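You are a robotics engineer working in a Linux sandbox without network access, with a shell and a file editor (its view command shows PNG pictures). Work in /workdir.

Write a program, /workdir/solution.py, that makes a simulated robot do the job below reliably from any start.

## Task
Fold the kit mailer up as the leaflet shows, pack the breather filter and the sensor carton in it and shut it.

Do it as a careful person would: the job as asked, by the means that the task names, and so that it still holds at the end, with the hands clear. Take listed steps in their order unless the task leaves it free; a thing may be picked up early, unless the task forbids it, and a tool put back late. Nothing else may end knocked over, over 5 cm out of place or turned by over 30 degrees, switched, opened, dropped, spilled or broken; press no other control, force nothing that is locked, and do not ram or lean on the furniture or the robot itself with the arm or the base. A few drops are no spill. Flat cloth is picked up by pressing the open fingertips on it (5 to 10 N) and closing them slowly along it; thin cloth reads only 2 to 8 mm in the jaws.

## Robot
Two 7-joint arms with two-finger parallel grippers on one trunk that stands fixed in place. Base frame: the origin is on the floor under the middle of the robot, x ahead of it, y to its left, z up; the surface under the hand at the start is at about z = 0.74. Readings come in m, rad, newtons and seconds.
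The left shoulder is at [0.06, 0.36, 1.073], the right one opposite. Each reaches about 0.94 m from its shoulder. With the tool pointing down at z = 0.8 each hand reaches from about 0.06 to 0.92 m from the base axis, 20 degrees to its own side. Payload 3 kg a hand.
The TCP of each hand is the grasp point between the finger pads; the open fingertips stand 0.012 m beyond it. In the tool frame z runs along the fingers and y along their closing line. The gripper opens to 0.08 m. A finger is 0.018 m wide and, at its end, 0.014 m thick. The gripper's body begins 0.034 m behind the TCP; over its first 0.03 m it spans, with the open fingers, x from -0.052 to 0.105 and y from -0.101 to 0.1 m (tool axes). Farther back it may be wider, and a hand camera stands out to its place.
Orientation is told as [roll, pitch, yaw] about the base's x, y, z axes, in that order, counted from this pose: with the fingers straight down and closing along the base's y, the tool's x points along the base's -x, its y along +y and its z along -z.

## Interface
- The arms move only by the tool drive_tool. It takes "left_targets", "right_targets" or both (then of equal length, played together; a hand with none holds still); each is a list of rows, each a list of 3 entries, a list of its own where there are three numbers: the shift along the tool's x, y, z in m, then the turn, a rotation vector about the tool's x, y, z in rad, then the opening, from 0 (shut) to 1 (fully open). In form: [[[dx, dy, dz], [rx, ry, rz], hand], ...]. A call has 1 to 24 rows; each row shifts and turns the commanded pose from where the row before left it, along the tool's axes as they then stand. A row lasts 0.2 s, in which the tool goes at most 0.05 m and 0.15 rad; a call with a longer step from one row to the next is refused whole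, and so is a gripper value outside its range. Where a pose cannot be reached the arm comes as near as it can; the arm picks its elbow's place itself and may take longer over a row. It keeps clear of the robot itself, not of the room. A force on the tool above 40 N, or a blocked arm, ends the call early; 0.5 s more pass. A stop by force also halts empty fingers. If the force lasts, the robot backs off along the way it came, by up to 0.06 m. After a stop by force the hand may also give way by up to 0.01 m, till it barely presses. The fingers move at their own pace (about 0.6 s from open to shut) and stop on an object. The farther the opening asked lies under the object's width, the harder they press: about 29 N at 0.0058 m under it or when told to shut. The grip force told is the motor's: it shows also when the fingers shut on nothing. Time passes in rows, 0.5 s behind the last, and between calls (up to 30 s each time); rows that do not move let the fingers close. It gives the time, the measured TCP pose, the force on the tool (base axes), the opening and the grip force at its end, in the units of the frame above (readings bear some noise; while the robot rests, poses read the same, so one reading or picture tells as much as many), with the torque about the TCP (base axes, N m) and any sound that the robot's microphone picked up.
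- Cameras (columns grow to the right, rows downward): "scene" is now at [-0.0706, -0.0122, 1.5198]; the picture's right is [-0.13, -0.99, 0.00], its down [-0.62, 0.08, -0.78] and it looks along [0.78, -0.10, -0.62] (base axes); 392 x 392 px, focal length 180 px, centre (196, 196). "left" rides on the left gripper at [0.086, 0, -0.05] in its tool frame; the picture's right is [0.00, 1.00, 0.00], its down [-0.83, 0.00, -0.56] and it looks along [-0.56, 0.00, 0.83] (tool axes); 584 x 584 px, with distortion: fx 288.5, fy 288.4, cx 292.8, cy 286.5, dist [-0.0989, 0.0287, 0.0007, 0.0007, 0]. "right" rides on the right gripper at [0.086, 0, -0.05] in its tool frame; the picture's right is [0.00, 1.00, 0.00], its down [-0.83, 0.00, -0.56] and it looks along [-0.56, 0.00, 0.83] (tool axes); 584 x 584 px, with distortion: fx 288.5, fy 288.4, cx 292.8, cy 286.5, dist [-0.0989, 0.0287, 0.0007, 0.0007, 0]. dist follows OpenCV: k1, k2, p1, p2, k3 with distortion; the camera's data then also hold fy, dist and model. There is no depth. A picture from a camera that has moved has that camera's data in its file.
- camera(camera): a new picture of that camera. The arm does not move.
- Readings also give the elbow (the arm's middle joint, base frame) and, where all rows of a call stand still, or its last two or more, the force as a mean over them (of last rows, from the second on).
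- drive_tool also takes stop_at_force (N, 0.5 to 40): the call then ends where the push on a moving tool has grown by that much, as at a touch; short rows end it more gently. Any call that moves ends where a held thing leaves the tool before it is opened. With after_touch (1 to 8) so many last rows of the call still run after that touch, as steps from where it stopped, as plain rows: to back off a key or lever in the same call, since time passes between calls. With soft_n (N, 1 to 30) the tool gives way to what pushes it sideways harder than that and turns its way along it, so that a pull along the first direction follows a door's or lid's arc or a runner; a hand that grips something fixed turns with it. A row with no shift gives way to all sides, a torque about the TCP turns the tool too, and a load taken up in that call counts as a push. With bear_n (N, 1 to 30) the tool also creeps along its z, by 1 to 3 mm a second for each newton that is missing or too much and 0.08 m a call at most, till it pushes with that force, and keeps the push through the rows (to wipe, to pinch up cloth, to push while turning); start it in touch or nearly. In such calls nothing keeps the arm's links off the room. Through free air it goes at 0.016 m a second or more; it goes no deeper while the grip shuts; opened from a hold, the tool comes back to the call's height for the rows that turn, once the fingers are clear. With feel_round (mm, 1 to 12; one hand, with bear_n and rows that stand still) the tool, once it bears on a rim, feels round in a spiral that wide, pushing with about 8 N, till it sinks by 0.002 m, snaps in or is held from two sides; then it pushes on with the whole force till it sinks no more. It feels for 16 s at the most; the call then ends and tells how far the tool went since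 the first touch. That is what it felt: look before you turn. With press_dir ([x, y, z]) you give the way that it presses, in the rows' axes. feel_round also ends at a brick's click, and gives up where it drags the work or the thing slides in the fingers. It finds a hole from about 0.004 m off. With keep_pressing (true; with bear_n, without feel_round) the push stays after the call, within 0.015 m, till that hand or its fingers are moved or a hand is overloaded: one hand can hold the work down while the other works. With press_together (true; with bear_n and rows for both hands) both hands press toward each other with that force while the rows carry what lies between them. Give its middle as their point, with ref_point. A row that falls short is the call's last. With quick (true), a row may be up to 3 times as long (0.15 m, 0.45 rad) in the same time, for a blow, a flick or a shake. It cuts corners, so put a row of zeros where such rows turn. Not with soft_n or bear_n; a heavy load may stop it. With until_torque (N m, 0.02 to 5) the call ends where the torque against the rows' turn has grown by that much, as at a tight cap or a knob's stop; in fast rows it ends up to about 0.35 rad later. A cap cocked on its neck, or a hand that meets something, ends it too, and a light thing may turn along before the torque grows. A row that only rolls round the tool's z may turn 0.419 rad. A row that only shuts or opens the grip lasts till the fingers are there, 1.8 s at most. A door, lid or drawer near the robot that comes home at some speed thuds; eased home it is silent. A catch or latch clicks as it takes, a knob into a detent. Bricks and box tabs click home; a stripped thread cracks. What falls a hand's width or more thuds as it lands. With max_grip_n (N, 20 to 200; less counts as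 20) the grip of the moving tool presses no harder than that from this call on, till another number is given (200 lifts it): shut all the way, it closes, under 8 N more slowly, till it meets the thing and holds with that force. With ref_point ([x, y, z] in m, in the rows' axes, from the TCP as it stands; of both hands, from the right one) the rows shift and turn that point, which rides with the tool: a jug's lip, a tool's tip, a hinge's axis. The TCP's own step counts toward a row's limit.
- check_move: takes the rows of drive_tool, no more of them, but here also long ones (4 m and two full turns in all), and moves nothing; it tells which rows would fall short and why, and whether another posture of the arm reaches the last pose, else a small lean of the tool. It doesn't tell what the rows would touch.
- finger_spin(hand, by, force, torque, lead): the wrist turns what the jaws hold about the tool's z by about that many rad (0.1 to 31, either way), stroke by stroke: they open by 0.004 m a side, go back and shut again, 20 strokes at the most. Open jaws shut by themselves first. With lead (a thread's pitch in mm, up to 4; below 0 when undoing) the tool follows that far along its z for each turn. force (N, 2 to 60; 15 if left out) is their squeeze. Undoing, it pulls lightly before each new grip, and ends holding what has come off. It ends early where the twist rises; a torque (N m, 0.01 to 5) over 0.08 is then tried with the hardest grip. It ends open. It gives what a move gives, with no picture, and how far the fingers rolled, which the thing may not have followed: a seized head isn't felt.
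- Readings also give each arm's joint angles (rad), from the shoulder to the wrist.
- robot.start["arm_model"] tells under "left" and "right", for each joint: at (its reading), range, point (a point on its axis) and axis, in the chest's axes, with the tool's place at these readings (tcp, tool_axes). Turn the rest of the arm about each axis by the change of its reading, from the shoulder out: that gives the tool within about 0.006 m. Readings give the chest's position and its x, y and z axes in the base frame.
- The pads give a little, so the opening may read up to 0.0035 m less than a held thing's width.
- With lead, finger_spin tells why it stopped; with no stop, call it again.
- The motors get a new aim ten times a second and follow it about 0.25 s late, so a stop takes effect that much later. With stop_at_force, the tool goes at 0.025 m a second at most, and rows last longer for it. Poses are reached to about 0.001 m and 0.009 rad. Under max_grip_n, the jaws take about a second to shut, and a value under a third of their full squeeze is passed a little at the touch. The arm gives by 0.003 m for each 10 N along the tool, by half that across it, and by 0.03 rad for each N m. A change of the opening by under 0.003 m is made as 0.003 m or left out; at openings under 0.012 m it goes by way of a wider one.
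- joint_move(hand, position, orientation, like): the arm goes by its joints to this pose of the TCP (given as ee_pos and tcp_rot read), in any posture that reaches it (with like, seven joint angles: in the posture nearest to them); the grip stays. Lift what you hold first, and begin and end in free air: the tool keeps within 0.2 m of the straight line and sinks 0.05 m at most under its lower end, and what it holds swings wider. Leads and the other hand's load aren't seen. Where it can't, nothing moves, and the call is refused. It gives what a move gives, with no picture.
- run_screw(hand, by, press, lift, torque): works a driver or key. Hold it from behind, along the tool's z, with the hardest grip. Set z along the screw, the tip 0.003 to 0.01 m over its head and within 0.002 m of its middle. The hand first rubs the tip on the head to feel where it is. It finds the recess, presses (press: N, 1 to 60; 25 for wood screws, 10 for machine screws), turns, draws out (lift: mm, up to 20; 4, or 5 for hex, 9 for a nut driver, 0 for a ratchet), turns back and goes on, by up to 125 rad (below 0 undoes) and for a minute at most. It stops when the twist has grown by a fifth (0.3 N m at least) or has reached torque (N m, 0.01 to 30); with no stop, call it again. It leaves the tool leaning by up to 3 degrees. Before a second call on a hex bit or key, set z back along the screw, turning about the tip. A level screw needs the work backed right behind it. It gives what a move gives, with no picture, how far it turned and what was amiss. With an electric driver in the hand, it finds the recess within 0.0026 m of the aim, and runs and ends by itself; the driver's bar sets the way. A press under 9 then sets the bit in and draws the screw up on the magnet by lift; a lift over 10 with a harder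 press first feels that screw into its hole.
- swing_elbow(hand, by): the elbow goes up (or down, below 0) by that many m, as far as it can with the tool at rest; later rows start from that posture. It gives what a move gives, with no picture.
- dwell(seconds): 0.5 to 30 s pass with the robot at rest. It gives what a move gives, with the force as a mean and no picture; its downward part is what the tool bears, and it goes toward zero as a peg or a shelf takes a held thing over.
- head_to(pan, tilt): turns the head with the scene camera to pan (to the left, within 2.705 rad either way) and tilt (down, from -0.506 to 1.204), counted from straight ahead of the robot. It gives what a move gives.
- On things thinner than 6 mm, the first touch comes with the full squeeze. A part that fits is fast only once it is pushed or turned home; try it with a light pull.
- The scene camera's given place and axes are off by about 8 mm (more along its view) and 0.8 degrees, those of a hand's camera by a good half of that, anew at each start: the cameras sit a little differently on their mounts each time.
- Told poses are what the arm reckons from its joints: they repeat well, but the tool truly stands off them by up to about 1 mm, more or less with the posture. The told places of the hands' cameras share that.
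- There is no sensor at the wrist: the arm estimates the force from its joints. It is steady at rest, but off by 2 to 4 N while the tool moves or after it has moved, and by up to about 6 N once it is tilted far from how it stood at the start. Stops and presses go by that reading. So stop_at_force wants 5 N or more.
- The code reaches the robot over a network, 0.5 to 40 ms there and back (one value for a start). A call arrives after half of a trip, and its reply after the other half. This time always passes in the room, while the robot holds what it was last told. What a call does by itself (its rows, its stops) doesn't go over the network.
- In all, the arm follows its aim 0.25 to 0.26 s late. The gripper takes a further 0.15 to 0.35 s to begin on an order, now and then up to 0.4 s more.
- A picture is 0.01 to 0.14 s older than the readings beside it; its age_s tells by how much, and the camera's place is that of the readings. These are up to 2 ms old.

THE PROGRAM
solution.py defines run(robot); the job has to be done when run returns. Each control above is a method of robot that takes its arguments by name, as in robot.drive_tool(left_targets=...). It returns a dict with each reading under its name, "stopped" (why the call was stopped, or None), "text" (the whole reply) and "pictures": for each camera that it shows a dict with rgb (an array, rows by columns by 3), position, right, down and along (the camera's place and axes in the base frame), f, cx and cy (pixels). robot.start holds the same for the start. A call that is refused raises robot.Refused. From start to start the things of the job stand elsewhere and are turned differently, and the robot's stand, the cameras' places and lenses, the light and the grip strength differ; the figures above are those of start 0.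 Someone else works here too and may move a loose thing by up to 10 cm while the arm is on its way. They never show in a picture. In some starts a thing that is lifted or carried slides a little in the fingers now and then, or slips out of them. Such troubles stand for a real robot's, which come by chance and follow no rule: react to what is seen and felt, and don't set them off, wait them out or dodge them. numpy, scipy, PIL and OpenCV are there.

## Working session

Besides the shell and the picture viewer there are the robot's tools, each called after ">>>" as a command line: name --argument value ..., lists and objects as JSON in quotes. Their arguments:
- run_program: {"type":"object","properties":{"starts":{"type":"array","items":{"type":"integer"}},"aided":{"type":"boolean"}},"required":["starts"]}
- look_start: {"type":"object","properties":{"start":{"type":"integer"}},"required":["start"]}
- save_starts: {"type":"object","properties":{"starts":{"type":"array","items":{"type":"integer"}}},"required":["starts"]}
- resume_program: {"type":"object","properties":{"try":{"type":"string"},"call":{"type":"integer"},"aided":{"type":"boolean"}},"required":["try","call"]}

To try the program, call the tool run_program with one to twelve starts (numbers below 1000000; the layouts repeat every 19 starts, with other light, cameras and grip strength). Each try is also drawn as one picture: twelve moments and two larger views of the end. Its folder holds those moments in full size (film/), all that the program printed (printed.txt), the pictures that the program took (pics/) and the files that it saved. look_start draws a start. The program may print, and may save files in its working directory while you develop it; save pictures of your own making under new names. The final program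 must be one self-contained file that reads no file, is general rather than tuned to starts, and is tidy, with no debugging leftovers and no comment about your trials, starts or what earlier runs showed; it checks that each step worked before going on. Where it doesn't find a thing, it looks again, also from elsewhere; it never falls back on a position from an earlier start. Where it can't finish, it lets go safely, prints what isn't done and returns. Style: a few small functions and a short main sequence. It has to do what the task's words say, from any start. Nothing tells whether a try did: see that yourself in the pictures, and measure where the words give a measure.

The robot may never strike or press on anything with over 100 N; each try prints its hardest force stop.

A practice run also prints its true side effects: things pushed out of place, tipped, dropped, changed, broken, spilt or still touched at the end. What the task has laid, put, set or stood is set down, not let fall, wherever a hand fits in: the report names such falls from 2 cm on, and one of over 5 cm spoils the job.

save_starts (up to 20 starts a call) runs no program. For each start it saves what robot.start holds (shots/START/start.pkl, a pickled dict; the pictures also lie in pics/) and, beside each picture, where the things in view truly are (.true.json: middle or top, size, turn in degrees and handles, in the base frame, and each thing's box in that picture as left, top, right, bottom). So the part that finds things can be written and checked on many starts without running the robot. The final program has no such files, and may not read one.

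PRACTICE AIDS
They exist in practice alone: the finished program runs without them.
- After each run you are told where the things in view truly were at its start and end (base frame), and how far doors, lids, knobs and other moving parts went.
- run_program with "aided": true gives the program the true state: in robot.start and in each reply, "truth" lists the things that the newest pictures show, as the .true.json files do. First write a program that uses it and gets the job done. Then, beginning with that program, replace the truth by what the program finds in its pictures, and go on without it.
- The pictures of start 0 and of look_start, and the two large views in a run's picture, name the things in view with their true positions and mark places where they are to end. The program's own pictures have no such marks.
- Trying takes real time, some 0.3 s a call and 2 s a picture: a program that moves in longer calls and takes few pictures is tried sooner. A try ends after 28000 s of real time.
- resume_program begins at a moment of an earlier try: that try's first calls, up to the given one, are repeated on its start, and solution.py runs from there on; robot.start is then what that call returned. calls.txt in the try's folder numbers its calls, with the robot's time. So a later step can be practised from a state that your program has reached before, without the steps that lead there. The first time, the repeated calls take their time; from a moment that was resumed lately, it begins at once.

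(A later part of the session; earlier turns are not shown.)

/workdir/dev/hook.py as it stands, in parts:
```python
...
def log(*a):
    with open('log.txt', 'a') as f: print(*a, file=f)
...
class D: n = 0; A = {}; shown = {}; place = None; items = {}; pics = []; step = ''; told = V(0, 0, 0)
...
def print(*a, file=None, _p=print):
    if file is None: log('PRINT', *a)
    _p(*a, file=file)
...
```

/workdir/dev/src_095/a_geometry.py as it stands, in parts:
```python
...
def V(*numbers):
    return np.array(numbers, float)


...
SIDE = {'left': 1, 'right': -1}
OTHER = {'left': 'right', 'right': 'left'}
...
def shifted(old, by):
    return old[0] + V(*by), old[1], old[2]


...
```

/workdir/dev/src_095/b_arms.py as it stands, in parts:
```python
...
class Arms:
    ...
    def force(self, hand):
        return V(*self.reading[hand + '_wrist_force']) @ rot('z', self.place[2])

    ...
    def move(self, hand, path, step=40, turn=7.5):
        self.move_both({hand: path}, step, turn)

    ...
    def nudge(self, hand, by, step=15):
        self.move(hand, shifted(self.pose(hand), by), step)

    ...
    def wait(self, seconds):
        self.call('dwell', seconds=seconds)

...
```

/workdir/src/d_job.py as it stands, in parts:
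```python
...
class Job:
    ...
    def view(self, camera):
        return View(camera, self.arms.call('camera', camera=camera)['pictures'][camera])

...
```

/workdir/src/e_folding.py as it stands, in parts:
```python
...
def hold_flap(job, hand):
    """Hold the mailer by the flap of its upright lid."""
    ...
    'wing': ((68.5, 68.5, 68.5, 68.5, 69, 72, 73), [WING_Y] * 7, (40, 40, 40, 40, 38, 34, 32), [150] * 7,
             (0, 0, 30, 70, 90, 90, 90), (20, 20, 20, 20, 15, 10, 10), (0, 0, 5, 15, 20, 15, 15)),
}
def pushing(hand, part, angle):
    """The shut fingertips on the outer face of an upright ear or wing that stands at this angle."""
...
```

```bash
cd /workdir && for s in 6 7; do echo "#### $s"; grep "== 7" -A62 runs/112_start$s/log.txt | cut -c1-175 | grep -v "out of reach" | grep -v "seat_tabs\|true_up" | tail -n +7 | head -48; done; grep "== 1 " -A16 runs/112_start7/log.txt | cut -c1-170;  grep "== 12 " -A24 runs/112_start1/log.txt | cut -c1-170; grep "== 13 " -A24 runs/112_start4/log.txt | cut -c1-170
```

```text
#### 6
PRINT fold the right ears: a hand did not get to its place
  182 WITHDRAW
  183 withdraw:1099 rbe=100 @[516.4  33.2   2.9] l[-65.  62.  40.] F[ 0. -2.  0.]
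  184 ! withdraw:1103 stopped in row 1 (left hand): the arm was blocked (arm near the other arm)
  185 withdraw:1099 rbe=93 @[516.4  51.    3.4] r[ 33. -93.  34.] F[-2.  0. -4.]
  186 withdraw:1103 rbe=85 @[516.   55.2   3.1] r[ 26. -96.  57.] F[-1.  1. -4.]
  187 home:251 rbe=64 l[ 13. 382. 248.] F[1. 0. 0.] r[  21. -379.   37.] F[-2.  3. -1.]
  193 LOOK [516.7  55.3   2.7] err [-0.2 -0.7  0.2] front=89(89) back=74(73) lid=13(14) flap=1(1) lfe=96(91) lbe=86(85) rfe=35(84) rbe=67(64) n=629 8s
  199 slide_to:809 @[509.2  16.    0. ] l[-73.  25.  43.] F[ 0. -1. -0.] w3/38
  203 LOOK [509.2  14.9   0.1] err [ 0.  -0.3  0.1] back=74(73) lid=13(14) n=302 2s
  207 fold_ears:884 rfe=166 l[-66.  61.  42.] F[-2.  1. 20.] w3/38 r[-42. -65.  35.] F[-1.  2. -3.]
  209 fold_ears:886 rfe=94 l[-66.  61.  42.] F[-3. -1. 20.] w3/38 r[ -31. -136.   28.] F[-1.  2. -1.]
  214 fold_ears:884 rbe=154 back=79 @[511.4  16.6   0.9] r[ 43. -66.  34.] F[-2.  2. -3.]
  216 fold_ears:886 rbe=84 l[-66.  61.  42.] F[-2.  2. 20.] w3/38 r[  31. -137.   27.] F[-1.  2. -2.]
  221 LOOK [511.8  16.1   0.7] err [ 0.4 -0.1 -0.1] back=80(79) lid=13(14) rfe=35(94) rbe=87(84) n=301 3s
PRINT fold the right ears: the right front ear crease stands at 35 degrees
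  221 WITHDRAW
  230 LOOK [511.2  15.6   0.5] err [ 0.2 -0.4  0.5] front=89(89) back=80(79) lid=13(14) flap=0(1) lfe=96(91) lbe=83(85) rfe=95(94) rbe=89(84) n=602 7s
  237 LOOK [512.   15.2   0.5] err [-0.2 -1.   0. ] back=80(79) lid=13(14) n=288 2s
  241 LOOK [512.5  14.5   0.5] err [ 0.3 -1.5 -0.2] back=80(79) lid=13(14) rfe=90(94) rbe=90(84) n=291 3s
== 8 lock the right side wall call 241 t=517
  255 LOOK [513.9  14.7   1. ] err [-0.3 -0.5  0. ] back=86(87) lid=-1(-2) n=293 2s
  257 roll_side:951 back=83 front=83 @[511.8  16.6   0.7] t7 l[-68.  62.  60.] F[1. 0. 0.] w3/38 r[ -35. -267.    2.] F[ 0.  2. -3.]
  259 roll_side:953 rt=3 ro=4 ri=3 front=90 l[-68.  63.  44.] F[-2.  7. 23.] w3/38 r[ -36. -251.    5.] F[ 1. -4. -3.]
  260 roll_side:954 rt=15 ro=70 ri=8 l[-68.  63.  44.] F[-2.  6. 23.] w3/38 r[ -36. -139.  106.] F[-3. -2. -2.]
  261 roll_side:955 rbe=91 ro=90 l[-68.  62.  44.] F[-2.  7. 23.] w3/38 r[ -36. -104.  109.] F[-1. -1. -3.]
  263 roll_side:957 rt=73 ri=13 l[-68.  62.  44.] F[-2.  5. 23.] w3/38 r[ -36. -101.   71.] F[ 1. -0. -0.]
  264 roll_side:958 rt=98 ri=40 l[-68.  62.  44.] F[-2.  5. 22.] w3/38 r[-36. -94.  31.] F[-0.  1.  0.]
  265 roll_side:959 rt=81 ri=86 back=86 rfe=90 l[-68.  60.  44.] F[-1. -1. 22.] w3/38 r[ -36. -101.   27.] F[ 2.  8. -1.] w18/14
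  275 LOOK [513.5  15.1   0.7] err [0.3 0.4 0.1] lid=-4(-2) n=230 2s
== 9 lock the left side wall call 275 t=594
  286 LOOK [513.3  15.7   1.2] err [ 0.7 -0.1  0.4] back=88(88) lid=-2(-2) n=282 2s
  291 roll_side:953 li=4 lt=4 lo=4 l[-34. 251.   6.] F[-0.  5. -1.] r[-67. -63.  43.] F[-3. -9. 19.] w3/38
  292 roll_side:954 lbe=88 lt=7 lo=76 l[-36. 138. 107.] F[ 2.  0. -3.]
  293 roll_side:955 li=10 lt=12 lo=90 l[-35. 103. 110.] F[-1.  4.  0.]
  294 roll_side:956 li=7 lt=16 l[-35. 131. 110.] F[-2. -1.  2.]
  295 roll_side:957 li=13 lt=72 l[-35. 101.  72.] F[ 2. -1.  1.]
  296 roll_side:958 li=34 lt=100 l[-35.  93.  32.] F[ 0. -1.  4.]
  297 ! roll_side:959 stopped in row 12 (left hand): the held thing left the tool
  297 roll_side:959 li=51 l[-35.  94.  27.] F[ 1. -1.  2.]
  298 roll_side:959 li=73 lt=91 @[513.2  16.6   1.1] l[-34. 101.  26.] F[ 1. -5.  3.] w20/27 r[-66. -60.  43.] F[-3. -0. 14.] w3/38
#### 7
  201 WITHDRAW
  202 withdraw:1099 rbe=93 @[518.2  33.2   1.6] l[-64.  62.  40.] F[-3.  1. -1.]
  203 ! withdraw:1103 stopped in row 1 (left hand): the arm was blocked (arm near the other arm)
  204 withdraw:1099 @[519.2  42.    1.6] r[ 33. -98.  33.] F[-0. -1. -2.]
  205 withdraw:1103 rbe=57 @[518.2  48.4   1.1] r[  23. -104.   69.] F[0. 1. 0.]
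  212 LOOK [517.2  47.2   1.2] err [-0.7 -1.2  0.2] front=88(88) back=75(74) lid=14(15) flap=0(1) lfe=95(91) lbe=85(85) rfe=-299(84) rbe=59(57) n=601 8s
  218 slide_to:809 @[510.8  16.8   0. ] l[-73.  29.  44.] F[-2.  1.  1.] w3/27
  222 LOOK [509.4  15.4  -0.1] err [-1.2 -1.2  0.2] back=75(74) lid=14(14) n=299 2s
  226 fold_ears:884 rfe=167 r[-44. -67.  33.] F[ 1. -0. -0.]
  228 fold_ears:886 rfe=94 l[-65.  59.  42.] F[-4.  4. 19.] w3/27 r[ -32. -137.   25.] F[1. 0. 0.]
  233 fold_ears:884 rbe=154 back=77 r[ 40. -67.  33.] F[-2. -0. -2.]
  235 fold_ears:886 rbe=84 r[  30. -138.   25.] F[-1.  3. -2.]
  240 LOOK [509.5  14.9  -0.2] err [-1.3 -1.3 -0.2] back=78(77) lid=14(14) rfe=-297(94) rbe=86(84) n=300 3s
PRINT fold the right ears: the right front ear crease stands at -297 degrees
  240 WITHDRAW
  249 LOOK [510.2  15.5  -0.2] err [-0.8 -0.5 -0.2] front=88(88) back=78(77) lid=14(14) flap=1(1) lfe=96(91) lbe=86(85) rfe=-296(94) rbe=87(84) n=612 7s
  256 LOOK [510.3  15.1  -0.2] err [-0.9 -1.1 -0.2] back=78(77) lid=13(14) n=309 2s
  260 fold_ears:884 rfe=166 l[-66.  61.  43.] F[-5.  3. 20.] w3/27 r[-42. -65.  35.] F[-0.  0. -0.]
  262 fold_ears:886 rfe=97 l[-66.  61.  43.] F[-5.  4. 20.] w3/27 r[ -32. -135.   27.] F[2. 2. 1.]
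  267 LOOK [510.2  14.8  -0.2] err [-1.2 -1.2 -0. ] back=78(77) lid=14(14) rfe=-295(97) rbe=87(84) n=305 3s
PRINT fold the right ears: the right front ear crease stands at -295 degrees
  267 WITHDRAW
  276 LOOK [510.6  15.   -0.2] err [-0.4 -1.  -0.2] front=88(88) back=78(77) lid=14(14) flap=0(1) lfe=97(91) lbe=86(85) rfe=-254(97) rbe=87(84) n=608 8s
  283 LOOK [509.3  14.5  -0.4] err [-1.1 -1.1 -0. ] back=78(77) lid=14(14) n=300 2s
  287 fold_ears:884 rfe=166 l[-66.  60.  43.] F[-5.  4. 19.] w3/27 r[-43. -65.  34.] F[ 3. -1. -0.]
  289 fold_ears:886 rfe=98 l[-66.  60.  43.] F[-5.  5. 20.] w3/28 r[ -32. -136.   27.] F[-0. -0.  0.]
  294 LOOK [509.1  14.1  -0.4] err [-1.5 -1.3 -0.1] back=78(77) lid=14(14) rfe=90(98) rbe=88(84) n=306 3s
== 8 lock the right side wall call 294 t=617
  308 LOOK [510.6  14.4   0.2] err [-1.6 -0.6  0.2] back=86(86) lid=-1(-2) n=292 2s
  310 roll_side:951 back=83 front=83 l[-67.  62.  59.] F[-3.  1. -0.] w3/27 r[ -36. -267.    1.] F[-2.  0.  3.]
  312 roll_side:953 ri=3 rt=3 ro=4 front=90 l[-66.  63.  43.] F[-4. 10. 22.] w3/27 r[ -36. -251.    5.] F[-0. -5.  0.]
  313 roll_side:954 ri=7 rt=16 ro=71 l[-66.  63.  43.] F[-4.  9. 21.] w3/27 r[ -36. -137.  105.] F[ 2. -3. -0.]
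  314 roll_side:955 rbe=92 ro=91 l[-66.  63.  43.] F[-4.  9. 21.] w3/27 r[ -36. -103.  108.] F[-2. -2. -1.]
  316 roll_side:957 ri=12 rt=73 l[-66.  63.  43.] F[-4.  9. 22.] w3/28 r[ -36. -100.   70.] F[ 1. -0.  3.]
  317 roll_side:958 ri=42 rt=95 rfe=93 l[-66.  62.  43.] F[-4.  9. 22.] w3/27 r[-37. -94.  30.] F[0. 0. 1.]
  318 roll_side:959 back=86 ri=72 rt=91 rfe=90 @[510.8  14.4  -0.5] l[-66.  60.  42.] F[-4.  2. 21.] w3/27 r[ -36. -100.   26.] F[-1.  7.  2.] w20/16
== 1 stand the carton aside call 11 t=18 edge 254 err [-0.1 -0.8  0.1]
  13 items filter [603.  216.5   0.   48. ] err[-2.  -7.5] -64 z20 carton [ 590.8 -313.9  140.5   45. ] err[-0.2  2.1] 1 z14
  15 items carton [ 590.  -311.1  140.9   45. ] err[-1.   4.9] 1 z14
  18 ! set_down:591 stopped in row 8 (right hand): the held thing left the tool
PRINT stand the carton aside: the carton did not get to its place
  20 WITHDRAW
  28 LOOK [392.2  13.4 -28.3] err [-0.5 -0.5  0.2] n=627 2s
  30 items filter [604.5 213.5   0.   48. ] err[ -0.5 -10.5] -64 z20 carton [ 592.3 -379.4  163.8   45. ] err[0.3 0.6] 1 z14
  32 items filter [603.  214.2   0.   48. ] err[-2.  -9.8] -64 z20 carton [ 592.2 -378.3  163.1   45. ] err[0.2 1.7] 0 z14
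  34 items carton [ 589.9 -376.6  164.1   45. ] err[-2.1  3.4] 1 z14
== 2 stand the filter aside call 41 t=70
  43 items filter [605.2 223.2   0.   48. ] err[ 0.2 -0.8] -64 z20 carton [ 591.8 -385.8  180.    45. ] err[ 1.8 45.2] 0 z14
  45 items filter [602.3 223.    0.   48. ] err[-2.7 -1. ] -64 z20
== 3 raise the front wall call 52 t=89
  56 LOOK [392.2  13.4 -28.3] err [-0.5 -0.5  0.2] front=0(0) n=622 2s
  70 prise_up:667 front=3 l[ 52. 152.   7.] F[-1. -1. 27.] r[-140.   86.    6.] F[-9. -1. -0.]
  71 prise_up:668 front=38 @[395.6  12.6 -28. ] l[ 53. 152.   7.] F[ 1. -1. 26.] r[-126.   86.   41.] F[-13.  -5.   1.]
== 12 pack the filter call 314 t=656
  316 items filter [590.3 432.5   0.   48. ] err[2.3 1.5] 31 z20
  318 items filter [588.4 431.4   0.   48. ] err[0.4 0.4] 31 z20
PRINT pack the filter: the fingers missed the filter
  320 WITHDRAW
  328 LOOK [509.6  15.1   0.1] err [ 0.3  0.1 -0.1] front=90(90) back=90(89) lid=-1(-1) flap=1(1) lfe=92(90) lbe=87(90) lo=89(90) lt=90(90) li=90(90) rfe=91(90) rbe=88(90
  330 items filter [541.7 397.3   0.   48. ] err[2.7 1.3] 36 z20
  332 items filter [541.5 396.5   0.   48. ] err[2.5 0.5] 36 z20
  334 items filter [537.4 394.6   0.   48. ] err[-1.6 -1.4] 36 z20
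  345 LOOK [509.7  15.8   0.1] err [ 0.7 -0.2  0.1] lid=-1(-1) n=521 3s
  345 items filter [510.   62.8   0.   48. ] err[2.  1.8] 35 z23 carton [511.5 -19.  180.   45. ] err[2.5 7. ] 0 z17
== 13 fold the wings and the flap call 345 t=717
  352 fold_wing:899 lw=150 @[520.1  20.4  -6.7] l[ 54.  69. 150.] F[-9.  9. -2.]
  354 fold_wing:901 lw=90 @[513.7  17.7  -1.3] l[ 38. 125. 151.] F[-3.  1. -2.]
  363 let_go:792 flap=-0 r[  87. -191.  317.] F[-1. -1. -0.]
  366 fold_wing:899 rw=149 @[524.7  11.3   7.5] r[ 54. -69. 151.] F[-8. -9.  0.]
  368 fold_wing:901 lid=2 rw=89 @[517.7  14.    1.7] r[  38. -126.  151.] F[-2. -0.  0.]
  370 crease_flap:1016 lid=-14 l[108.  60. 213.] F[ 2.  4. 17.] w3/38
  371 crease_flap:1017 flap=81 l[ 81.  59. 199.] F[-1. -1. 19.] w3/38
  372 crease_flap:1018 lid=-4 flap=41 @[515.9  16.1   0.6] l[ 64.  60. 212.] F[-2. -0. -0.] w3/38
  379 LOOK [515.9  16.1   0.5] err [ 0.1 -0.1 -0.1] lid=-0(-2) flap=39(39) lw=90(90) rw=91(89) n=577 5s
== 14 shut the lid call 379 t=816
  381 shut_lid:1056 lid=-1 flap=88 l[ 50.   0. 198.] F[-1.  1.  5.]
  382 shut_lid:1058 flap=126 l[ 52.   1. 163.] F[-1.  1.  4.]
  384 shut_lid:1059 lid=65 @[520.8  17.    0.6] l[-26.   0.  88.] F[-2.  1.  3.] w40/4
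== 13 fold the wings and the flap call 297 t=624
  300 take_hold:772 lid=1 @[516.4  16.8   1.4] r[ 65. -59. 218.] F[ 0. -1.  1.] w3/37
  304 fold_wing:899 lw=142 @[529.8  16.4  -6.2] l[ 59.  79. 149.] F[-4. 26.  5.] r[ 70. -67. 218.] F[  3. -21.  17.] w4/37
  306 fold_wing:901 lw=85 flap=-6 lid=6 @[529.7  16.    0.9] l[ 38. 126. 149.] F[ 2. -1.  0.]
  316 fold_wing:898 @[531.9  16.    1.1] r[ 100. -125.  151.] F[-0. -2.  2.]
  318 fold_wing:899 rw=147 @[546.7  11.    8. ] r[ 52. -68. 152.] F[-7. -7.  0.]
  320 fold_wing:901 rw=88 @[541.7  15.8   2.7] r[  36. -124.  153.] F[-1. -2. -0.]
  322 crease_flap:1016 lid=-7 l[109.  62. 214.] F[ 1.  1. 24.] w3/37
  323 crease_flap:1017 flap=75 l[ 82.  61. 200.] F[ 4. -1. 28.] w3/37
  324 crease_flap:1018 flap=34 lid=4 l[ 65.  62. 211.] F[ 2. -1.  2.] w3/37
  331 LOOK [539.6  16.4   2.1] err [-1.  -1.1  0.2] lid=4(3) flap=33(34) lw=85(85) rw=88(88) n=521 5s
PRINT fold the wings and the flap: the left wing crease stands at 85 degrees
  331 WITHDRAW
  338 LOOK [540.8  16.7   2.5] err [ 0.2 -0.7  0.6] front=89(90) back=92(91) lid=2(3) flap=35(34) lfe=90(90) lbe=88(90) lo=90(90) lt=90(90) li=90(89) lw=88(85) rfe=89(90)
  340 take_hold:771 flap=31 lid=-3 @[544.4  16.    3.4] r[ 65. -60. 215.] F[-2. -2.  0.]
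  341 take_hold:772 flap=1 @[538.   17.    2.6] r[ 65. -60. 218.] F[ 1. -3.  5.] w3/37
  345 fold_wing:899 lw=151 @[551.   24.   -5.3] l[ 53.  69. 150.] F[-8.  6.  0.]
  347 fold_wing:901 lw=90 @[543.4  19.    0.8] l[ 37. 126. 151.] F[ 1. -1.  1.]
  351 take_hold:772 lid=-0 @[540.6  18.    2.4] l[ 66.  60. 217.] F[ 1. -0.  1.] w3/37 r[ 66. -59. 217.] F[ 0. -2. 20.] w3/37
  359 fold_wing:899 rw=148 @[553.4  12.8  10.4] r[ 54. -70. 149.] F[-9. -9.  0.]
  361 fold_wing:901 rw=89 @[544.8  15.8   3.8] r[  37. -125.  150.] F[-1. -1. -0.]
  363 crease_flap:1016 lid=-15 l[107.  60. 212.] F[ 1. -1. 17.] w3/37
  364 crease_flap:1017 flap=82 l[ 80.  59. 198.] F[ 3. -2. 19.] w3/37
  365 crease_flap:1018 flap=42 lid=-4 @[544.2  18.2   2.6] l[ 62.  60. 213.] F[ 2. -1.  1.] w3/37
  372 LOOK [546.1  16.8   3.2] err [ 0.5 -1.   0.3] lid=-4(-2) flap=41(40) lw=92(90) rw=89(89) n=569 5s
```

```bash
cd /workdir && cat > dev/x.py <<'E'
def fold_wing(job, hand):
    arms, s, wing = job.arms, SIDE[hand], f'{hand} wing'
    hold_flap(job, OTHER[hand])
    start = pushing(hand, 'wing', -25)
    arms.move(hand, [shifted(start, (-40, 130 * s, 30)), shifted(start, (0, 60 * s, 20)), start])
    arms.move(hand, [pushing(hand, 'wing', a) for a in (*range(-17, 159, 7), 162, 166, 170)], 9)
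    log('max', D.A, arms.force(hand))
    for c in ('scene', 'left', 'right'): job.view(c)
    raise SystemExit
E
./mk2 from=112_start4:13 v=wing extra=dev/x.py last=14; grep " ! " runs/112_start4/log.txt | cut -c1-120
```

```text
resume at call 297
  215 ! seat_tabs:972 heard: click, click
  245 ! roll_side:959 stopped in row 14 (left hand): the held thing left the tool
  248 ! seat_tabs:972 heard: click, click
```

>>> resume_program --try "112_start4" --call 297 --aided true

```text
start 4: the program ran to its end; ended at 640 s after 10 calls; force stops 0; side effects: sk box flap is still touched; sk box left dust is still touched; picture: runs/115_start4/film.png
truly, at the start (base frame, m): kit mailer middle [0.513, -0.064, 0.741], turned -58.0 degrees; breather filter middle [0.636, 0.248, 0.76], turned -158.0 degrees; kit mailer inside top [0.517, -0.062, 0.743], turned -58.0 degrees; sensor carton middle [0.784, -0.176, 0.754], turned 113.0 degrees; kit mailer left lid wing middle [0.615, 0.143, 0.741], turned to 0.0 degrees (shut 90.0, open 0.0); kit mailer right wall top middle [0.606, -0.212, 0.741], turned to 0.0 degrees (shut 90.0, open 0.0); kit mailer right outer wall middle [0.588, -0.182, 0.741], turned to 0.0 degrees (shut 90.0, open 0.0); kit mailer right inner wall middle [0.625, -0.241, 0.741], turned to 0.0 degrees (shut 90.0, open 0.0); kit mailer right front ear middle [0.503, -0.229, 0.741], turned to -0.0 degrees (shut 90.0, open 0.0); kit mailer right back ear middle [0.667, -0.127, 0.741], turned to 0.0 degrees (shut 90.0, open 0.0); kit mailer left back ear middle [0.524, 0.102, 0.741], turned to 0.0 degrees (shut 90.0, open 0.0); kit mailer front wall middle [0.431, -0.116, 0.741], turned to 0.0 degrees (shut 90.0, open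 0.0); kit mailer tuck flap middle [0.757, 0.089, 0.741], turned to -0.0 degrees (shut 90.0, open 0.0); kit mailer lid middle [0.678, 0.04, 0.741], turned to -0.0 degrees (shut 90.0, open 0.0); kit mailer back wall middle [0.597, -0.012, 0.741], turned to -0.0 degrees (shut 90.0, open 0.0); kit mailer left inner wall middle [0.402, 0.113, 0.741], turned to 0.0 degrees (shut 90.0, open 0.0)
truly, at the end (base frame, m): kit mailer middle [0.529, 0.016, 0.742], turned -96.0 degrees; breather filter middle [0.537, 0.059, 0.763], turned -164.0 degrees; kit mailer inside top [0.533, 0.015, 0.743], turned -96.0 degrees; sensor carton middle [0.52, -0.026, 0.757], turned -5.0 degrees; kit mailer left lid wing middle [0.59, 0.088, 0.871], turned to 143.4 degrees (shut 90.0, open 0.0); kit mailer tuck flap middle [0.595, 0.009, 0.962], turned to -0.3 degrees (shut 90.0, open 0.0); kit mailer lid middle [0.595, 0.009, 0.869], turned to 0.6 degrees (shut 90.0, open 0.0); kit mailer left wall top middle [0.541, 0.12, 0.805], turned to 90.0 degrees (shut 90.0, open 0.0); kit mailer right lid wing middle [0.583, -0.111, 0.871], turned to -1.1 degrees (shut 90.0, open 0.0); kit mailer left inner wall middle [0.54, 0.117, 0.773], turned to 89.3 degrees (shut 90.0, open 0.0); kit mailer left outer wall middle [0.541, 0.124, 0.773], turned to 89.6 degrees (shut 90.0, open 0.0); kit mailer back wall middle [0.596, 0.009, 0.773], turned to 89.9 degrees (shut 90.0, open 0.0); kit mailer right wall top middle [0.518, -0.089, 0.805], turned to 89.5 degrees (shut 90.0, open 0.0); kit mailer front wall middle [0.463, 0.023, 0.773], turned to 89.9 degrees (shut 90.0, open 0.0); kit mailer right back ear middle [0.555, -0.093, 0.772], turned to 89.6 degrees (shut 90.0, open 0.0); kit mailer right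 inner wall middle [0.519, -0.085, 0.774], turned to 89.9 degrees (shut 90.0, open 0.0)
truly, parts that move: kit mailer left lid wing turns from 90 (shut) to 0 (open) degrees: 0 at the start, 0 to 143.6 on the way, 143.4 at the end; kit mailer right wall top turns from 90 (shut) to 0 (open) degrees: 0 at the start, -0.3 to 95.8 on the way, 89.5 at the end; kit mailer right outer wall turns from 90 (shut) to 0 (open) degrees: 0 at the start, -5.9 to 90.5 on the way, 89.6 at the end; kit mailer right inner wall turns from 90 (shut) to 0 (open) degrees: 0 at the start, 0 to 103.8 on the way, 89.9 at the end; kit mailer right front ear turns from 90 (shut) to 0 (open) degrees: -0 at the start, -30.2 to 165.7 on the way, 89.6 at the end; kit mailer right back ear turns from 90 (shut) to 0 (open) degrees: 0 at the start, -41.4 to 157.2 on the way, 89.6 at the end; kit mailer left back ear turns from 90 (shut) to 0 (open) degrees: 0 at the start, -41.4 to 155 on the way, 89.6 at the end; kit mailer front wall turns from 90 (shut) to 0 (open) degrees: 0 at the start, 0 to 149 on the way, 89.9 at the end
```

```bash
cd /workdir && ./lg 1 170 | head -60; ls runs/115*/pics runs/115*/film
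```

```text
runs/115_start4
== 13 fold the wings and the flap call 297 t=623
  298 take_hold:770 @[518.3  17.5   0.4] r[ 68. -59. 218.] F[ 1. -2.  2.]
  299 take_hold:771 r[ 65. -59. 217.] F[ 1. -0.  0.]
  300 take_hold:772 r[ 65. -59. 217.] F[ 0. -0.  0.] w3/37
  301 take_hold:773 r[ 65. -59. 217.] F[ 0. -1. 13.] w3/37
  302 fold_wing:1262 @[516.2  16.3   1.6] l[102. 127. 149.] F[ 0. -1.  1.]
  304 fold_wing:1263 lw=144 @[529.4  15.9  -6.1] l[ 59.  78. 150.] F[-4. 26.  4.] r[ 70. -68. 217.] F[  3. -21.  16.] w4/37
max {'left wing': 143.6, 'right top': 89.5, 'right outer': 89.6, 'right inner': 89.9, 'right front ear': 89.6, 'right back ear': 89.6, 'left back ear': 89.6, 'front': 89.
runs/115_start4/film:
00_0s.png
01_23s.png
02_64s.png
03_91s.png
04_123s.png
05_172s.png
06_214s.png
07_298s.png
08_373s.png
09_463s.png
10_623s.png
11_640s.png

runs/115_start4/pics:
345_scene.json
345_scene.png
353_scene.json
353_scene.png
354_left.json
354_left.png
355_right.json
355_right.png
```

```bash
cd /workdir && python3 - <<'E'
from PIL import Image
d='runs/115_start4/'
ims=[Image.open(d+'pics/353_scene.png').crop((110,60,290,240)).resize((584,584),Image.LANCZOS),Image.open(d+'pics/354_left.png'),Image.open(d+'pics/355_right.png')]
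o=Image.new('RGB',(584*3,584))
for i,m in enumerate(ims): o.paste(m,(584*i,0))
o.save('/tmp/a.png'); print(Image.open(d+'film/11_640s.png').size)
E
```

```text
(640, 400)
```

View /tmp/a.png

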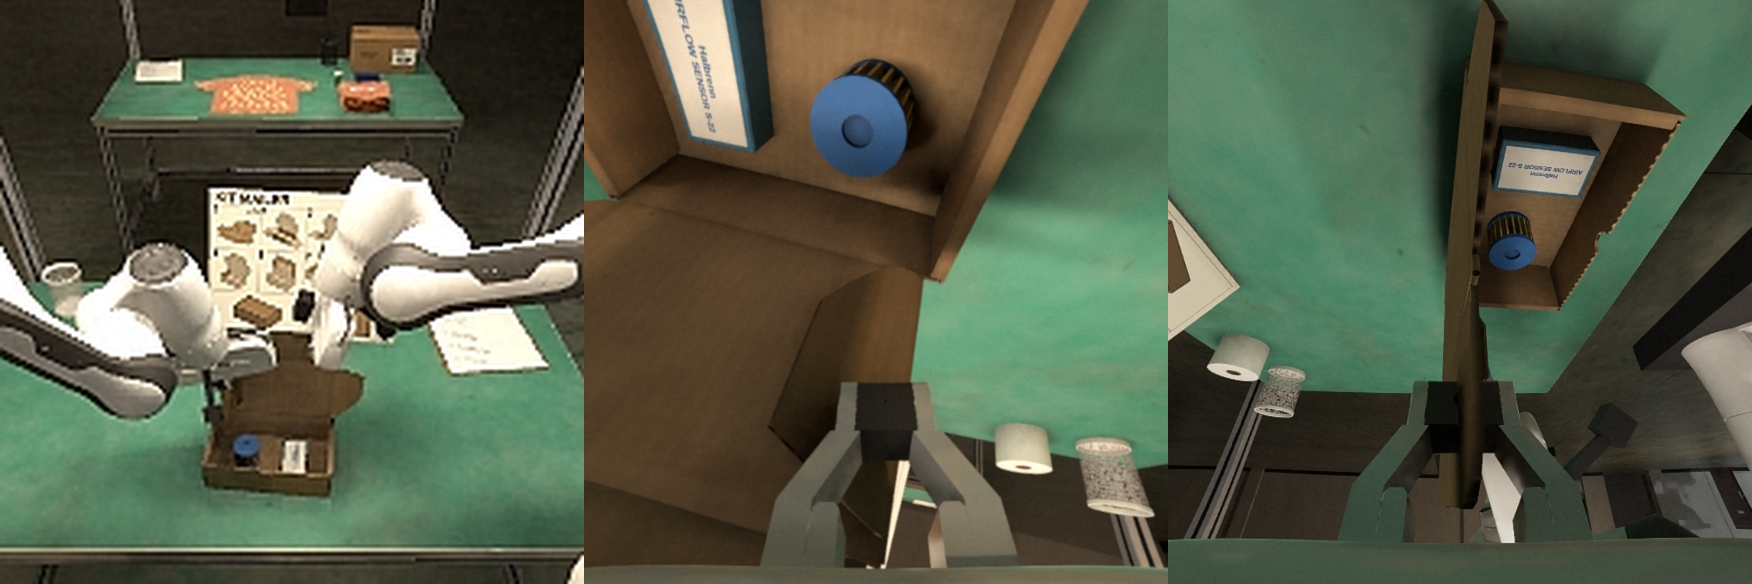

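```bash
cd /workdir && python3 - <<'E'
from PIL import Image
d='runs/115_start4/'
a=Image.open(d+'film.png'); print(a.size)
w,h=a.size
a.crop((0,int(h*0.55),w,h)).save('/tmp/a.png')
E
```

```text
(1280, 1000)
```

View /tmp/a.png

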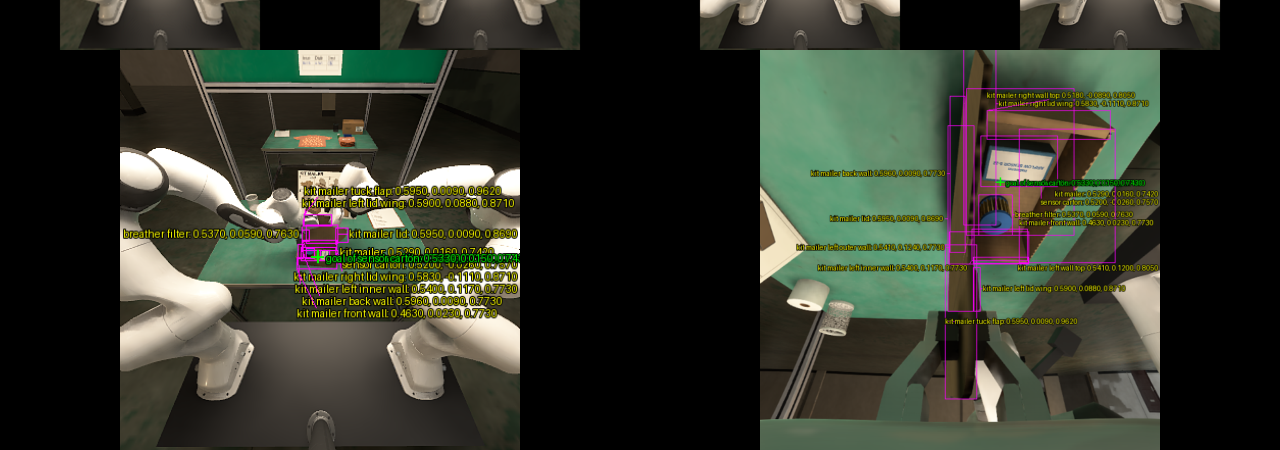

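```bash
cd /workdir && cat > dev/x.py <<'E'
def fold_wing(job, hand):
    arms, s, wing = job.arms, SIDE[hand], f'{hand} wing'
    hold_flap(job, OTHER[hand])
    start = pushing(hand, 'wing', -25)
    arms.move(hand, [shifted(start, (-40, 130 * s, 30)), shifted(start, (0, 60 * s, 20)), start])
    arms.move(hand, [pushing(hand, 'wing', a) for a in (*range(-17, 159, 7), 162, 166, 170)], 9)
    for a in (160, 150, 140, 130, 120, 110, 120, 130, 140, 150, 160, 170):
        arms.move(hand, pushing(hand, 'wing', a), 9)
        log(a, D.A[wing], D.place, 'cmd', pushing(hand, 'wing', a)[0] + 12 * pushing(hand, 'wing', a)[1][:, 2], V(*arms.reading['left_moment']) * 1e3)
    raise SystemExit
E
./mk2 from=112_start4:13 v=wing extra=dev/x.py last=14
```

```text
resume at call 297
```

>>> resume_program --try "112_start4" --call 297 --aided true

```text
start 4: the program ran to its end; ended at 649 s after 19 calls; force stops 0; side effects: sk box flap is still touched; sk box left dust is still touched; picture: runs/116_start4/film.png
truly, at the start (base frame, m): kit mailer middle [0.513, -0.064, 0.741], turned -58.0 degrees; breather filter middle [0.636, 0.248, 0.76], turned -158.0 degrees; kit mailer inside top [0.517, -0.062, 0.743], turned -58.0 degrees; sensor carton middle [0.784, -0.176, 0.754], turned 113.0 degrees; kit mailer left lid wing middle [0.615, 0.143, 0.741], turned to 0.0 degrees (shut 90.0, open 0.0); kit mailer right wall top middle [0.606, -0.212, 0.741], turned to 0.0 degrees (shut 90.0, open 0.0); kit mailer right outer wall middle [0.588, -0.182, 0.741], turned to 0.0 degrees (shut 90.0, open 0.0); kit mailer right inner wall middle [0.625, -0.241, 0.741], turned to 0.0 degrees (shut 90.0, open 0.0); kit mailer right front ear middle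 [0.503, -0.229, 0.741], turned to -0.0 degrees (shut 90.0, open 0.0); kit mailer right back ear middle [0.667, -0.127, 0.741], turned to 0.0 degrees (shut 90.0, open 0.0); kit mailer left back ear middle [0.524, 0.102, 0.741], turned to 0.0 degrees (shut 90.0, open 0.0); kit mailer front wall middle [0.431, -0.116, 0.741], turned to 0.0 degrees (shut 90.0, open 0.0); kit mailer tuck flap middle [0.757, 0.089, 0.741], turned to -0.0 degrees (shut 90.0, open 0.0); kit mailer lid middle [0.678, 0.04, 0.741], turned to -0.0 degrees (shut 90.0, open 0.0); kit mailer back wall middle [0.597, -0.012, 0.741], turned to -0.0 degrees (shut 90.0, open 0.0); kit mailer left inner wall middle [0.402, 0.113, 0.741], turned to 0.0 degrees (shut 90.0, open 0.0)
truly, at the end (base frame, m): kit mailer middle [0.544, 0.015, 0.742], turned -97.0 degrees; breather filter middle [0.551, 0.059, 0.763], turned -164.0 degrees; kit mailer inside top [0.548, 0.015, 0.743], turned -97.0 degrees; sensor carton middle [0.533, -0.027, 0.757], turned -6.0 degrees; kit mailer left lid wing middle [0.595, 0.089, 0.869], turned to 137.2 degrees (shut 90.0, open 0.0); kit mailer tuck flap middle [0.594, 0.009, 0.961], turned to -6.9 degrees (shut 90.0, open 0.0); kit mailer left wall top middle [0.556, 0.12, 0.805], turned to 90.0 degrees (shut 90.0, open 0.0); kit mailer lid middle [0.602, 0.008, 0.869], turned to 6.7 degrees (shut 90.0, open 0.0); kit mailer right lid wing middle [0.588, -0.111, 0.871], turned to -1.1 degrees (shut 90.0, open 0.0); kit mailer left inner wall middle [0.556, 0.116, 0.773], turned to 89.3 degrees (shut 90.0, open 0.0); kit mailer left outer wall middle [0.557, 0.123, 0.773], turned to 89.6 degrees (shut 90.0, open 0.0); kit mailer left front ear middle [0.52, 0.124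, 0.772], turned to 89.6 degrees (shut 90.0, open 0.0); kit mailer back wall middle [0.61, 0.007, 0.773], turned to 90.2 degrees (shut 90.0, open 0.0); kit mailer front wall middle [0.478, 0.023, 0.773], turned to 89.9 degrees (shut 90.0, open 0.0); kit mailer right wall top middle [0.532, -0.089, 0.805], turned to 89.5 degrees (shut 90.0, open 0.0); kit mailer right back ear middle [0.568, -0.094, 0.772], turned to 89.6 degrees (shut 90.0, open 0.0)
truly, parts that move: kit mailer left lid wing turns from 90 (shut) to 0 (open) degrees: 0 at the start, 0 to 144.3 on the way, 137.2 at the end; kit mailer right wall top turns from 90 (shut) to 0 (open) degrees: 0 at the start, 0 to 89.5 on the way, 89.5 at the end; kit mailer right outer wall turns from 90 (shut) to 0 (open) degrees: 0 at the start, 0 to 89.6 on the way, 89.6 at the end; kit mailer right inner wall turns from 90 (shut) to 0 (open) degrees: 0 at the start, 0 to 89.9 on the way, 89.9 at the end; kit mailer right front ear turns from 90 (shut) to 0 (open) degrees: -0 at the start, -0 to -0 on the way, -0 at the end; kit mailer right back ear turns from 90 (shut) to 0 (open) degrees: 0 at the start, 0 to 89.6 on the way, 89.6 at the end; kit mailer left back ear turns from 90 (shut) to 0 (open) degrees: 0 at the start, 0 to 89.6 on the way, 89.6 at the end; kit mailer front wall turns from 90 (shut) to 0 (open) degrees: 0 at the start, 0 to 89.9 on the way, 89.9 at the end
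```

```bash
cd /workdir && ./lg 1 170 | head -60
```

```text
runs/116_start4
== 13 fold the wings and the flap call 297 t=623
  298 take_hold:770 @[518.3  17.5   0.4] r[ 68. -59. 218.] F[ 1. -2.  2.]
  299 take_hold:771 r[ 65. -59. 217.] F[ 1. -0.  0.]
  300 take_hold:772 r[ 65. -59. 217.] F[ 0. -0.  0.] w3/37
  301 take_hold:773 r[ 66. -59. 218.] F[-0. -1. 15.] w3/37
  302 fold_wing:1262 @[516.2  16.3   1.6] l[102. 127. 149.] F[ 0. -1.  1.]
  304 fold_wing:1263 lw=144 @[529.4  16.1  -6.1] l[ 59.  78. 149.] F[-4. 27.  4.] r[ 70. -68. 217.] F[  3. -22.  16.] w4/37
  305 fold_wing:1265 lw=139 flap=-2 lid=2 l[ 53.  81. 150.] F[ 1. 20.  5.] r[ 67. -67. 217.] F[ -2. -23.  17.] w4/37
160 139.1 [529.   15.1  -5.2] cmd [ 48.7  71.8 150. ] [-1190.   -40.   420.]
  306 fold_wing:1265 lw=134 @[528.7  13.   -2.7] l[ 46.  83. 149.] F[ 2. 17.  4.] r[ 67. -67. 217.] F[ -3. -21.  17.] w3/37
150 134.1 [528.7  13.   -2.7] cmd [ 42.7  76.6 150. ] [-910.   30.  330.]
  307 fold_wing:1265 lw=128 @[529.6  12.7  -0.3] l[ 41.  87. 149.] F[ 1. 10. -1.] r[ 67. -65. 217.] F[ -1. -18.  15.] w3/36
140 128.1 [529.6  12.7  -0.3] cmd [ 38.1  82.2 150. ] [-490. -100.   20.]
  308 fold_wing:1265 lw=123 flap=-5 lid=6 l[ 37.  91. 149.] F[3. 6. 1.] r[ 66. -63. 217.] F[ -2. -15.  15.] w3/36
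130 123.1 [529.7  13.5   0.4] cmd [ 34.8  88.4 150. ] [-290.   50.   10.]
  309 fold_wing:1265 lw=119 @[529.2  15.    1. ] l[ 34.  95. 149.] F[-0.  0. -1.]
120 118.6 [529.2  15.    1. ] cmd [ 32.3  94.5 150. ] [ -80. -120. -170.]
  310 fold_wing:1265 lw=106 l[ 32. 101. 149.] F[ 1. -1.  1.]
110 106.5 [529.2  15.2   1. ] cmd [ 30.9 100.4 150. ] [ 150.   50. -230.]
  311 fold_wing:1265 lw=118 l[ 34.  95. 150.] F[-0.  1.  0.]
120 118.1 [529.3  15.5   1.3] cmd [ 32.3  94.5 150. ] [-100.  130. -220.]
  312 fold_wing:1265 lw=123 l[ 36.  93. 150.] F[-2. 10.  3.]
130 123.0 [530.7  15.7   0.4] cmd [ 34.8  88.4 150. ] [-650. -220.   60.]
  313 fold_wing:1265 lw=127 @[532.7  14.5  -0.6] l[ 40.  88. 150.] F[-3. 14.  3.]
140 127.1 [532.7  14.5  -0.6] cmd [ 38.1  82.2 150. ] [-720. -240.  220.]
  314 fold_wing:1265 lw=131 @[535.4  14.   -1.8] l[ 45.  85. 150.] F[-5. 20.  4.] r[ 68. -65. 217.] F[  4. -16.  13.] w3/37
150 130.7 [535.4  14.   -1.8] cmd [ 42.7  76.6 150. ] [-1100.  -480.   320.]
  315 fold_wing:1265 lw=134 @[539.4  14.3  -4. ] l[ 51.  81. 150.] F[-4. 24.  3.] r[ 69. -66. 216.] F[  4. -18.  13.] w3/38
160 134.4 [539.4  14.3  -4. ] cmd [ 48.7  71.8 150. ] [-1380.  -590.   630.]
  316 fold_wing:1265 lw=137 @[544.   15.1  -6.9] l[ 59.  79. 149.] F[-4. 27.  4.] r[ 69. -67. 216.] F[  2. -22.  14.] w4/37
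170 137.2 [544.   15.1  -6.9] cmd [ 55.2  67.6 150. ] [-1580.  -470.   580.]
```

```bash
cd /workdir && python3 - <<'E'
s=open('src/e_folding.py').read()
s=s.replace("(20, 20, 20, 20, 15, 10, 10), (0, 0, 5, 15, 20, 15, 15)),","(20, 20, 20, 20, 15, 10, 10), (0, 0, 5, 15, 24, 30, 32)),")
open('src/e_folding.py','w').write(s)
E
cat > dev/x.py <<'E'
def fold_wing(job, hand):
    arms, s, wing = job.arms, SIDE[hand], f'{hand} wing'
    hold_flap(job, OTHER[hand])
    start = pushing(hand, 'wing', -25)
    arms.move(hand, [shifted(start, (-40, 130 * s, 30)), shifted(start, (0, 60 * s, 20)), start])
    arms.move(hand, [pushing(hand, 'wing', a) for a in range(-17, 145, 7)], 9)
    for a in (150, 155, 160, 165):
        arms.move(hand, pushing(hand, 'wing', a), 9)
        log(a, D.A[wing], D.place, V(*arms.reading[hand + '_moment']) * 1e3, np.round(arms.reading[hand + '_joint angles'], 2).tolist())
    arms.wait(15)
    arms.move(hand, [pushing(hand, 'wing', a) for a in np.linspace(160, 70, 9)], 12)
    arms.nudge(hand, (-20, 120 * s, 40), 40)
    log('rest', D.A[wing])
    job.mailer[wing] = 90
E
./mk2 from=112_start4:13 v=wing extra=dev/x.py last=14
```

```text
resume at call 297
```

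>>> resume_program --try "112_start4" --call 297 --aided true

```text
start 4: the program ran to its end; ended at 725 s after 42 calls; force stops 0; side effects: none; picture: runs/117_start4/film.png
truly, at the start (base frame, m): kit mailer middle [0.513, -0.064, 0.741], turned -58.0 degrees; breather filter middle [0.636, 0.248, 0.76], turned -158.0 degrees; kit mailer inside top [0.517, -0.062, 0.743], turned -58.0 degrees; sensor carton middle [0.784, -0.176, 0.754], turned 113.0 degrees; kit mailer left lid wing middle [0.615, 0.143, 0.741], turned to 0.0 degrees (shut 90.0, open 0.0); kit mailer right wall top middle [0.606, -0.212, 0.741], turned to 0.0 degrees (shut 90.0, open 0.0); kit mailer right outer wall middle [0.588, -0.182, 0.741], turned to 0.0 degrees (shut 90.0, open 0.0); kit mailer right inner wall middle [0.625, -0.241, 0.741], turned to 0.0 degrees (shut 90.0, open 0.0); kit mailer right front ear middle [0.503, -0.229, 0.741], turned to -0.0 degrees (shut 90.0, open 0.0); kit mailer right back ear middle [0.667, -0.127, 0.741], turned to 0.0 degrees (shut 90.0, open 0.0); kit mailer left back ear middle [0.524, 0.102, 0.741], turned to 0.0 degrees (shut 90.0, open 0.0); kit mailer front wall middle [0.431, -0.116, 0.741], turned to 0.0 degrees (shut 90.0, open 0.0); kit mailer tuck flap middle [0.757, 0.089, 0.741], turned to -0.0 degrees (shut 90.0, open 0.0); kit mailer lid middle [0.678, 0.04, 0.741], turned to -0.0 degrees (shut 90.0, open 0.0); kit mailer back wall middle [0.597, -0.012, 0.741], turned to -0.0 degrees (shut 90.0, open 0.0); kit mailer left inner wall middle [0.402, 0.113, 0.741], turned to 0.0 degrees (shut 90.0, open 0.0)
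truly, at the end (base frame, m): kit mailer middle [0.519, 0.017, 0.741], turned -89.0 degrees; breather filter middle [0.521, 0.062, 0.763], turned -156.0 degrees; kit mailer inside top [0.523, 0.017, 0.743], turned -89.0 degrees; sensor carton middle [0.516, -0.026, 0.757], turned 2.0 degrees; kit mailer tuck flap middle [0.57, 0.018, 0.956], turned to 40.6 degrees (shut 90.0, open 0.0); kit mailer left lid wing middle [0.562, 0.11, 0.872], turned to 102.6 degrees (shut 90.0, open 0.0); kit mailer right lid wing middle [0.565, -0.075, 0.872], turned to 99.1 degrees (shut 90.0, open 0.0); kit mailer lid middle [0.587, 0.019, 0.869], turned to -2.0 degrees (shut 90.0, open 0.0); kit mailer left wall top middle [0.517, 0.122, 0.805], turned to 90.0 degrees (shut 90.0, open 0.0); kit mailer right wall top middle [0.522, -0.088, 0.805], turned to 89.5 degrees (shut 90.0, open 0.0); kit mailer left outer wall middle [0.517, 0.126, 0.773], turned to 89.6 degrees (shut 90.0, open 0.0); kit mailer left inner wall middle [0.517, 0.119, 0.773], turned to 89.3 degrees (shut 90.0, open 0.0); kit mailer right outer wall middle [0.522, -0.091, 0.773], turned to 89.6 degrees (shut 90.0, open 0.0); kit mailer right inner wall middle [0.521, -0.084, 0.774], turned to 89.9 degrees (shut 90.0, open 0.0); kit mailer back wall middle [0.586, 0.018, 0.773], turned to 90.6 degrees (shut 90.0, open 0.0); kit mailer front wall middle [0.453, 0.016, 0.773], turned to 89.9 degrees (shut 90.0, open 0.0)
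truly, parts that move: kit mailer left lid wing turns from 90 (shut) to 0 (open) degrees: 0 at the start, 0 to 170.7 on the way, 102.6 at the end; kit mailer right wall top turns from 90 (shut) to 0 (open) degrees: 0 at the start, 0 to 89.5 on the way, 89.5 at the end; kit mailer right outer wall turns from 90 (shut) to 0 (open) degrees: 0 at the start, 0 to 89.6 on the way, 89.6 at the end; kit mailer right inner wall turns from 90 (shut) to 0 (open) degrees: 0 at the start, 0 to 89.9 on the way, 89.9 at the end; kit mailer right front ear turns from 90 (shut) to 0 (open) degrees: -0 at the start, -0 to -0 on the way, -0 at the end; kit mailer right back ear turns from 90 (shut) to 0 (open) degrees: 0 at the start, 0 to 89.6 on the way, 89.6 at the end; kit mailer left back ear turns from 90 (shut) to 0 (open) degrees: 0 at the start, 0 to 89.6 on the way, 89.6 at the end; kit mailer front wall turns from 90 (shut) to 0 (open) degrees: 0 at the start, 0 to 89.9 on the way, 89.9 at the end
```

```bash
cd /workdir && ./lg 1 170 | head -60
```

```text
runs/117_start4
== 13 fold the wings and the flap call 297 t=623
  298 take_hold:770 @[518.3  17.5   0.4] r[ 68. -59. 217.] F[ 1. -2.  2.]
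  299 take_hold:771 r[ 65. -59. 218.] F[ 1. -1.  0.]
  300 take_hold:772 @[515.9  16.5   1.2] r[ 65. -59. 218.] F[ 0. -1.  1.] w3/37
  301 take_hold:773 r[ 65. -59. 218.] F[-0. -3. 16.] w3/37
  302 fold_wing:1262 l[103. 126. 149.] F[ 1. -2. -1.]
  304 fold_wing:1263 lw=155 l[ 42.  80. 150.] F[-0.  2.  1.]
  305 fold_wing:1265 lw=161 l[ 44.  77. 149.] F[0. 2. 1.]
150 161.0 [515.6  16.5   1.3] [-160.  210. -270.] [-0.5, 0.41, 0.9, 2.31, -1.67, 0.33, 1.92]
  306 fold_wing:1265 lw=167 l[ 48.  75. 149.] F[-2.  1.  1.]
155 167.1 [515.6  16.5   1.3] [-160.  -20. -220.] [-0.48, 0.42, 0.89, 2.3, -1.69, 0.34, 1.93]
  307 fold_wing:1265 l[ 50.  73. 149.] F[-3.  2.  1.]
160 169.2 [516.7  17.    0.9] [  70. -180. -360.] [-0.48, 0.43, 0.89, 2.29, -1.69, 0.34, 1.92]
  308 fold_wing:1265 lw=171 @[518.7  18.   -0.1] l[ 53.  69. 149.] F[-3.  2.  1.]
165 170.7 [518.7  18.   -0.1] [-170.   10. -290.] [-0.49, 0.45, 0.91, 2.28, -1.7, 0.36, 1.92]
  310 fold_wing:1268 lw=103 l[ 38. 126. 150.] F[ 1. -2. -0.]
  311 fold_wing:1269 l[ 18. 244. 190.] F[ 0. -3.  0.]
rest 102.6
  312 take_hold:770 l[ 68.  60. 215.] F[-0. -1.  0.]
  313 take_hold:771 l[ 68.  60. 215.] F[ 0. -1. -0.]
  314 take_hold:772 l[ 67.  60. 215.] F[-2. -1. -1.] w3/37
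  315 take_hold:773 l[ 68.  60. 215.] F[-4.  1. 14.] w3/37
  316 let_go:788 r[ 66. -60. 218.] F[7. 0. 0.] w3/37
  317 let_go:789 r[ 67. -60. 218.] F[-0. -1. -0.]
  318 let_go:791 r[ 64. -60. 279.] F[-0. -1. -1.]
  319 let_go:792 r[  82. -190.  318.] F[-0. -1.  1.]
  320 fold_wing:1262 r[ 100. -125.  152.] F[-1. -2. -0.]
  322 fold_wing:1263 rw=144 r[ 38. -79. 152.] F[-2. -4.  0.]
  323 fold_wing:1265 rw=151 r[ 41. -75. 152.] F[-2. -5. -0.]
150 150.7 [519.2  16.3   1.1] [ 130. -410.   60.] [-0.35, 0.42, 0.81, 2.26, -1.62, 0.3, 1.88]
  324 fold_wing:1265 rw=154 r[ 44. -73. 152.] F[-4. -3.  0.]
155 153.9 [519.7  16.3   1.3] [ 150. -490.  -80.] [-0.36, 0.43, 0.83, 2.26, -1.64, 0.32, 1.89]
  325 fold_wing:1265 rw=161 r[ 48. -71. 152.] F[-2. -4. -0.]
160 160.6 [519.7  16.3   1.3] [ 160. -290. -150.] [-0.36, 0.44, 0.83, 2.24, -1.63, 0.33, 1.88]
  326 fold_wing:1265 rw=165 r[ 51. -69. 152.] F[-3. -3. -0.]
165 165.3 [519.7  16.3   1.3] [ 120. -290. -190.] [-0.35, 0.45, 0.83, 2.23, -1.62, 0.34, 1.87]
  328 fold_wing:1268 rw=99 r[  35. -126.  152.] F[-1.  1.  0.]
  329 fold_wing:1269 r[  15. -245.  191.] F[ 1. -0. -1.]
rest 99.1
  330 crease_flap:1016 lid=-15 l[108.  60. 209.] F[ 1. -1. 14.] w3/37
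  331 crease_flap:1017 flap=82 l[ 82.  60. 197.] F[ 6. -2. 19.] w3/37
  332 crease_flap:1018 flap=42 lid=-5 l[ 64.  60. 210.] F[ 2. -2.  3.] w3/37
  333 crease_flap:1019 lid=-2 l[ 64.  60. 210.] F[ 2. -2.  1.]
  334 crease_flap:1021 l[ 35.  75. 248.] F[ 2. -1.  1.]
  335 crease_flap:1022 l[-39. 229. 281.] F[ 1. -2. -1.]
  336 views_from:473 l[ 32. 190. 380.] F[-0. -1.  0.] r[  29. -189.  382.] F[-2. -2.  0.]
  339 LOOK [518.5  16.3   1.3] err [-0.9 -0.7  0.1] lid=-0(-2) flap=40(41) lw=104(103) rw=99(99) n=556 5s
== 14 shut the lid call 339 t=725
```

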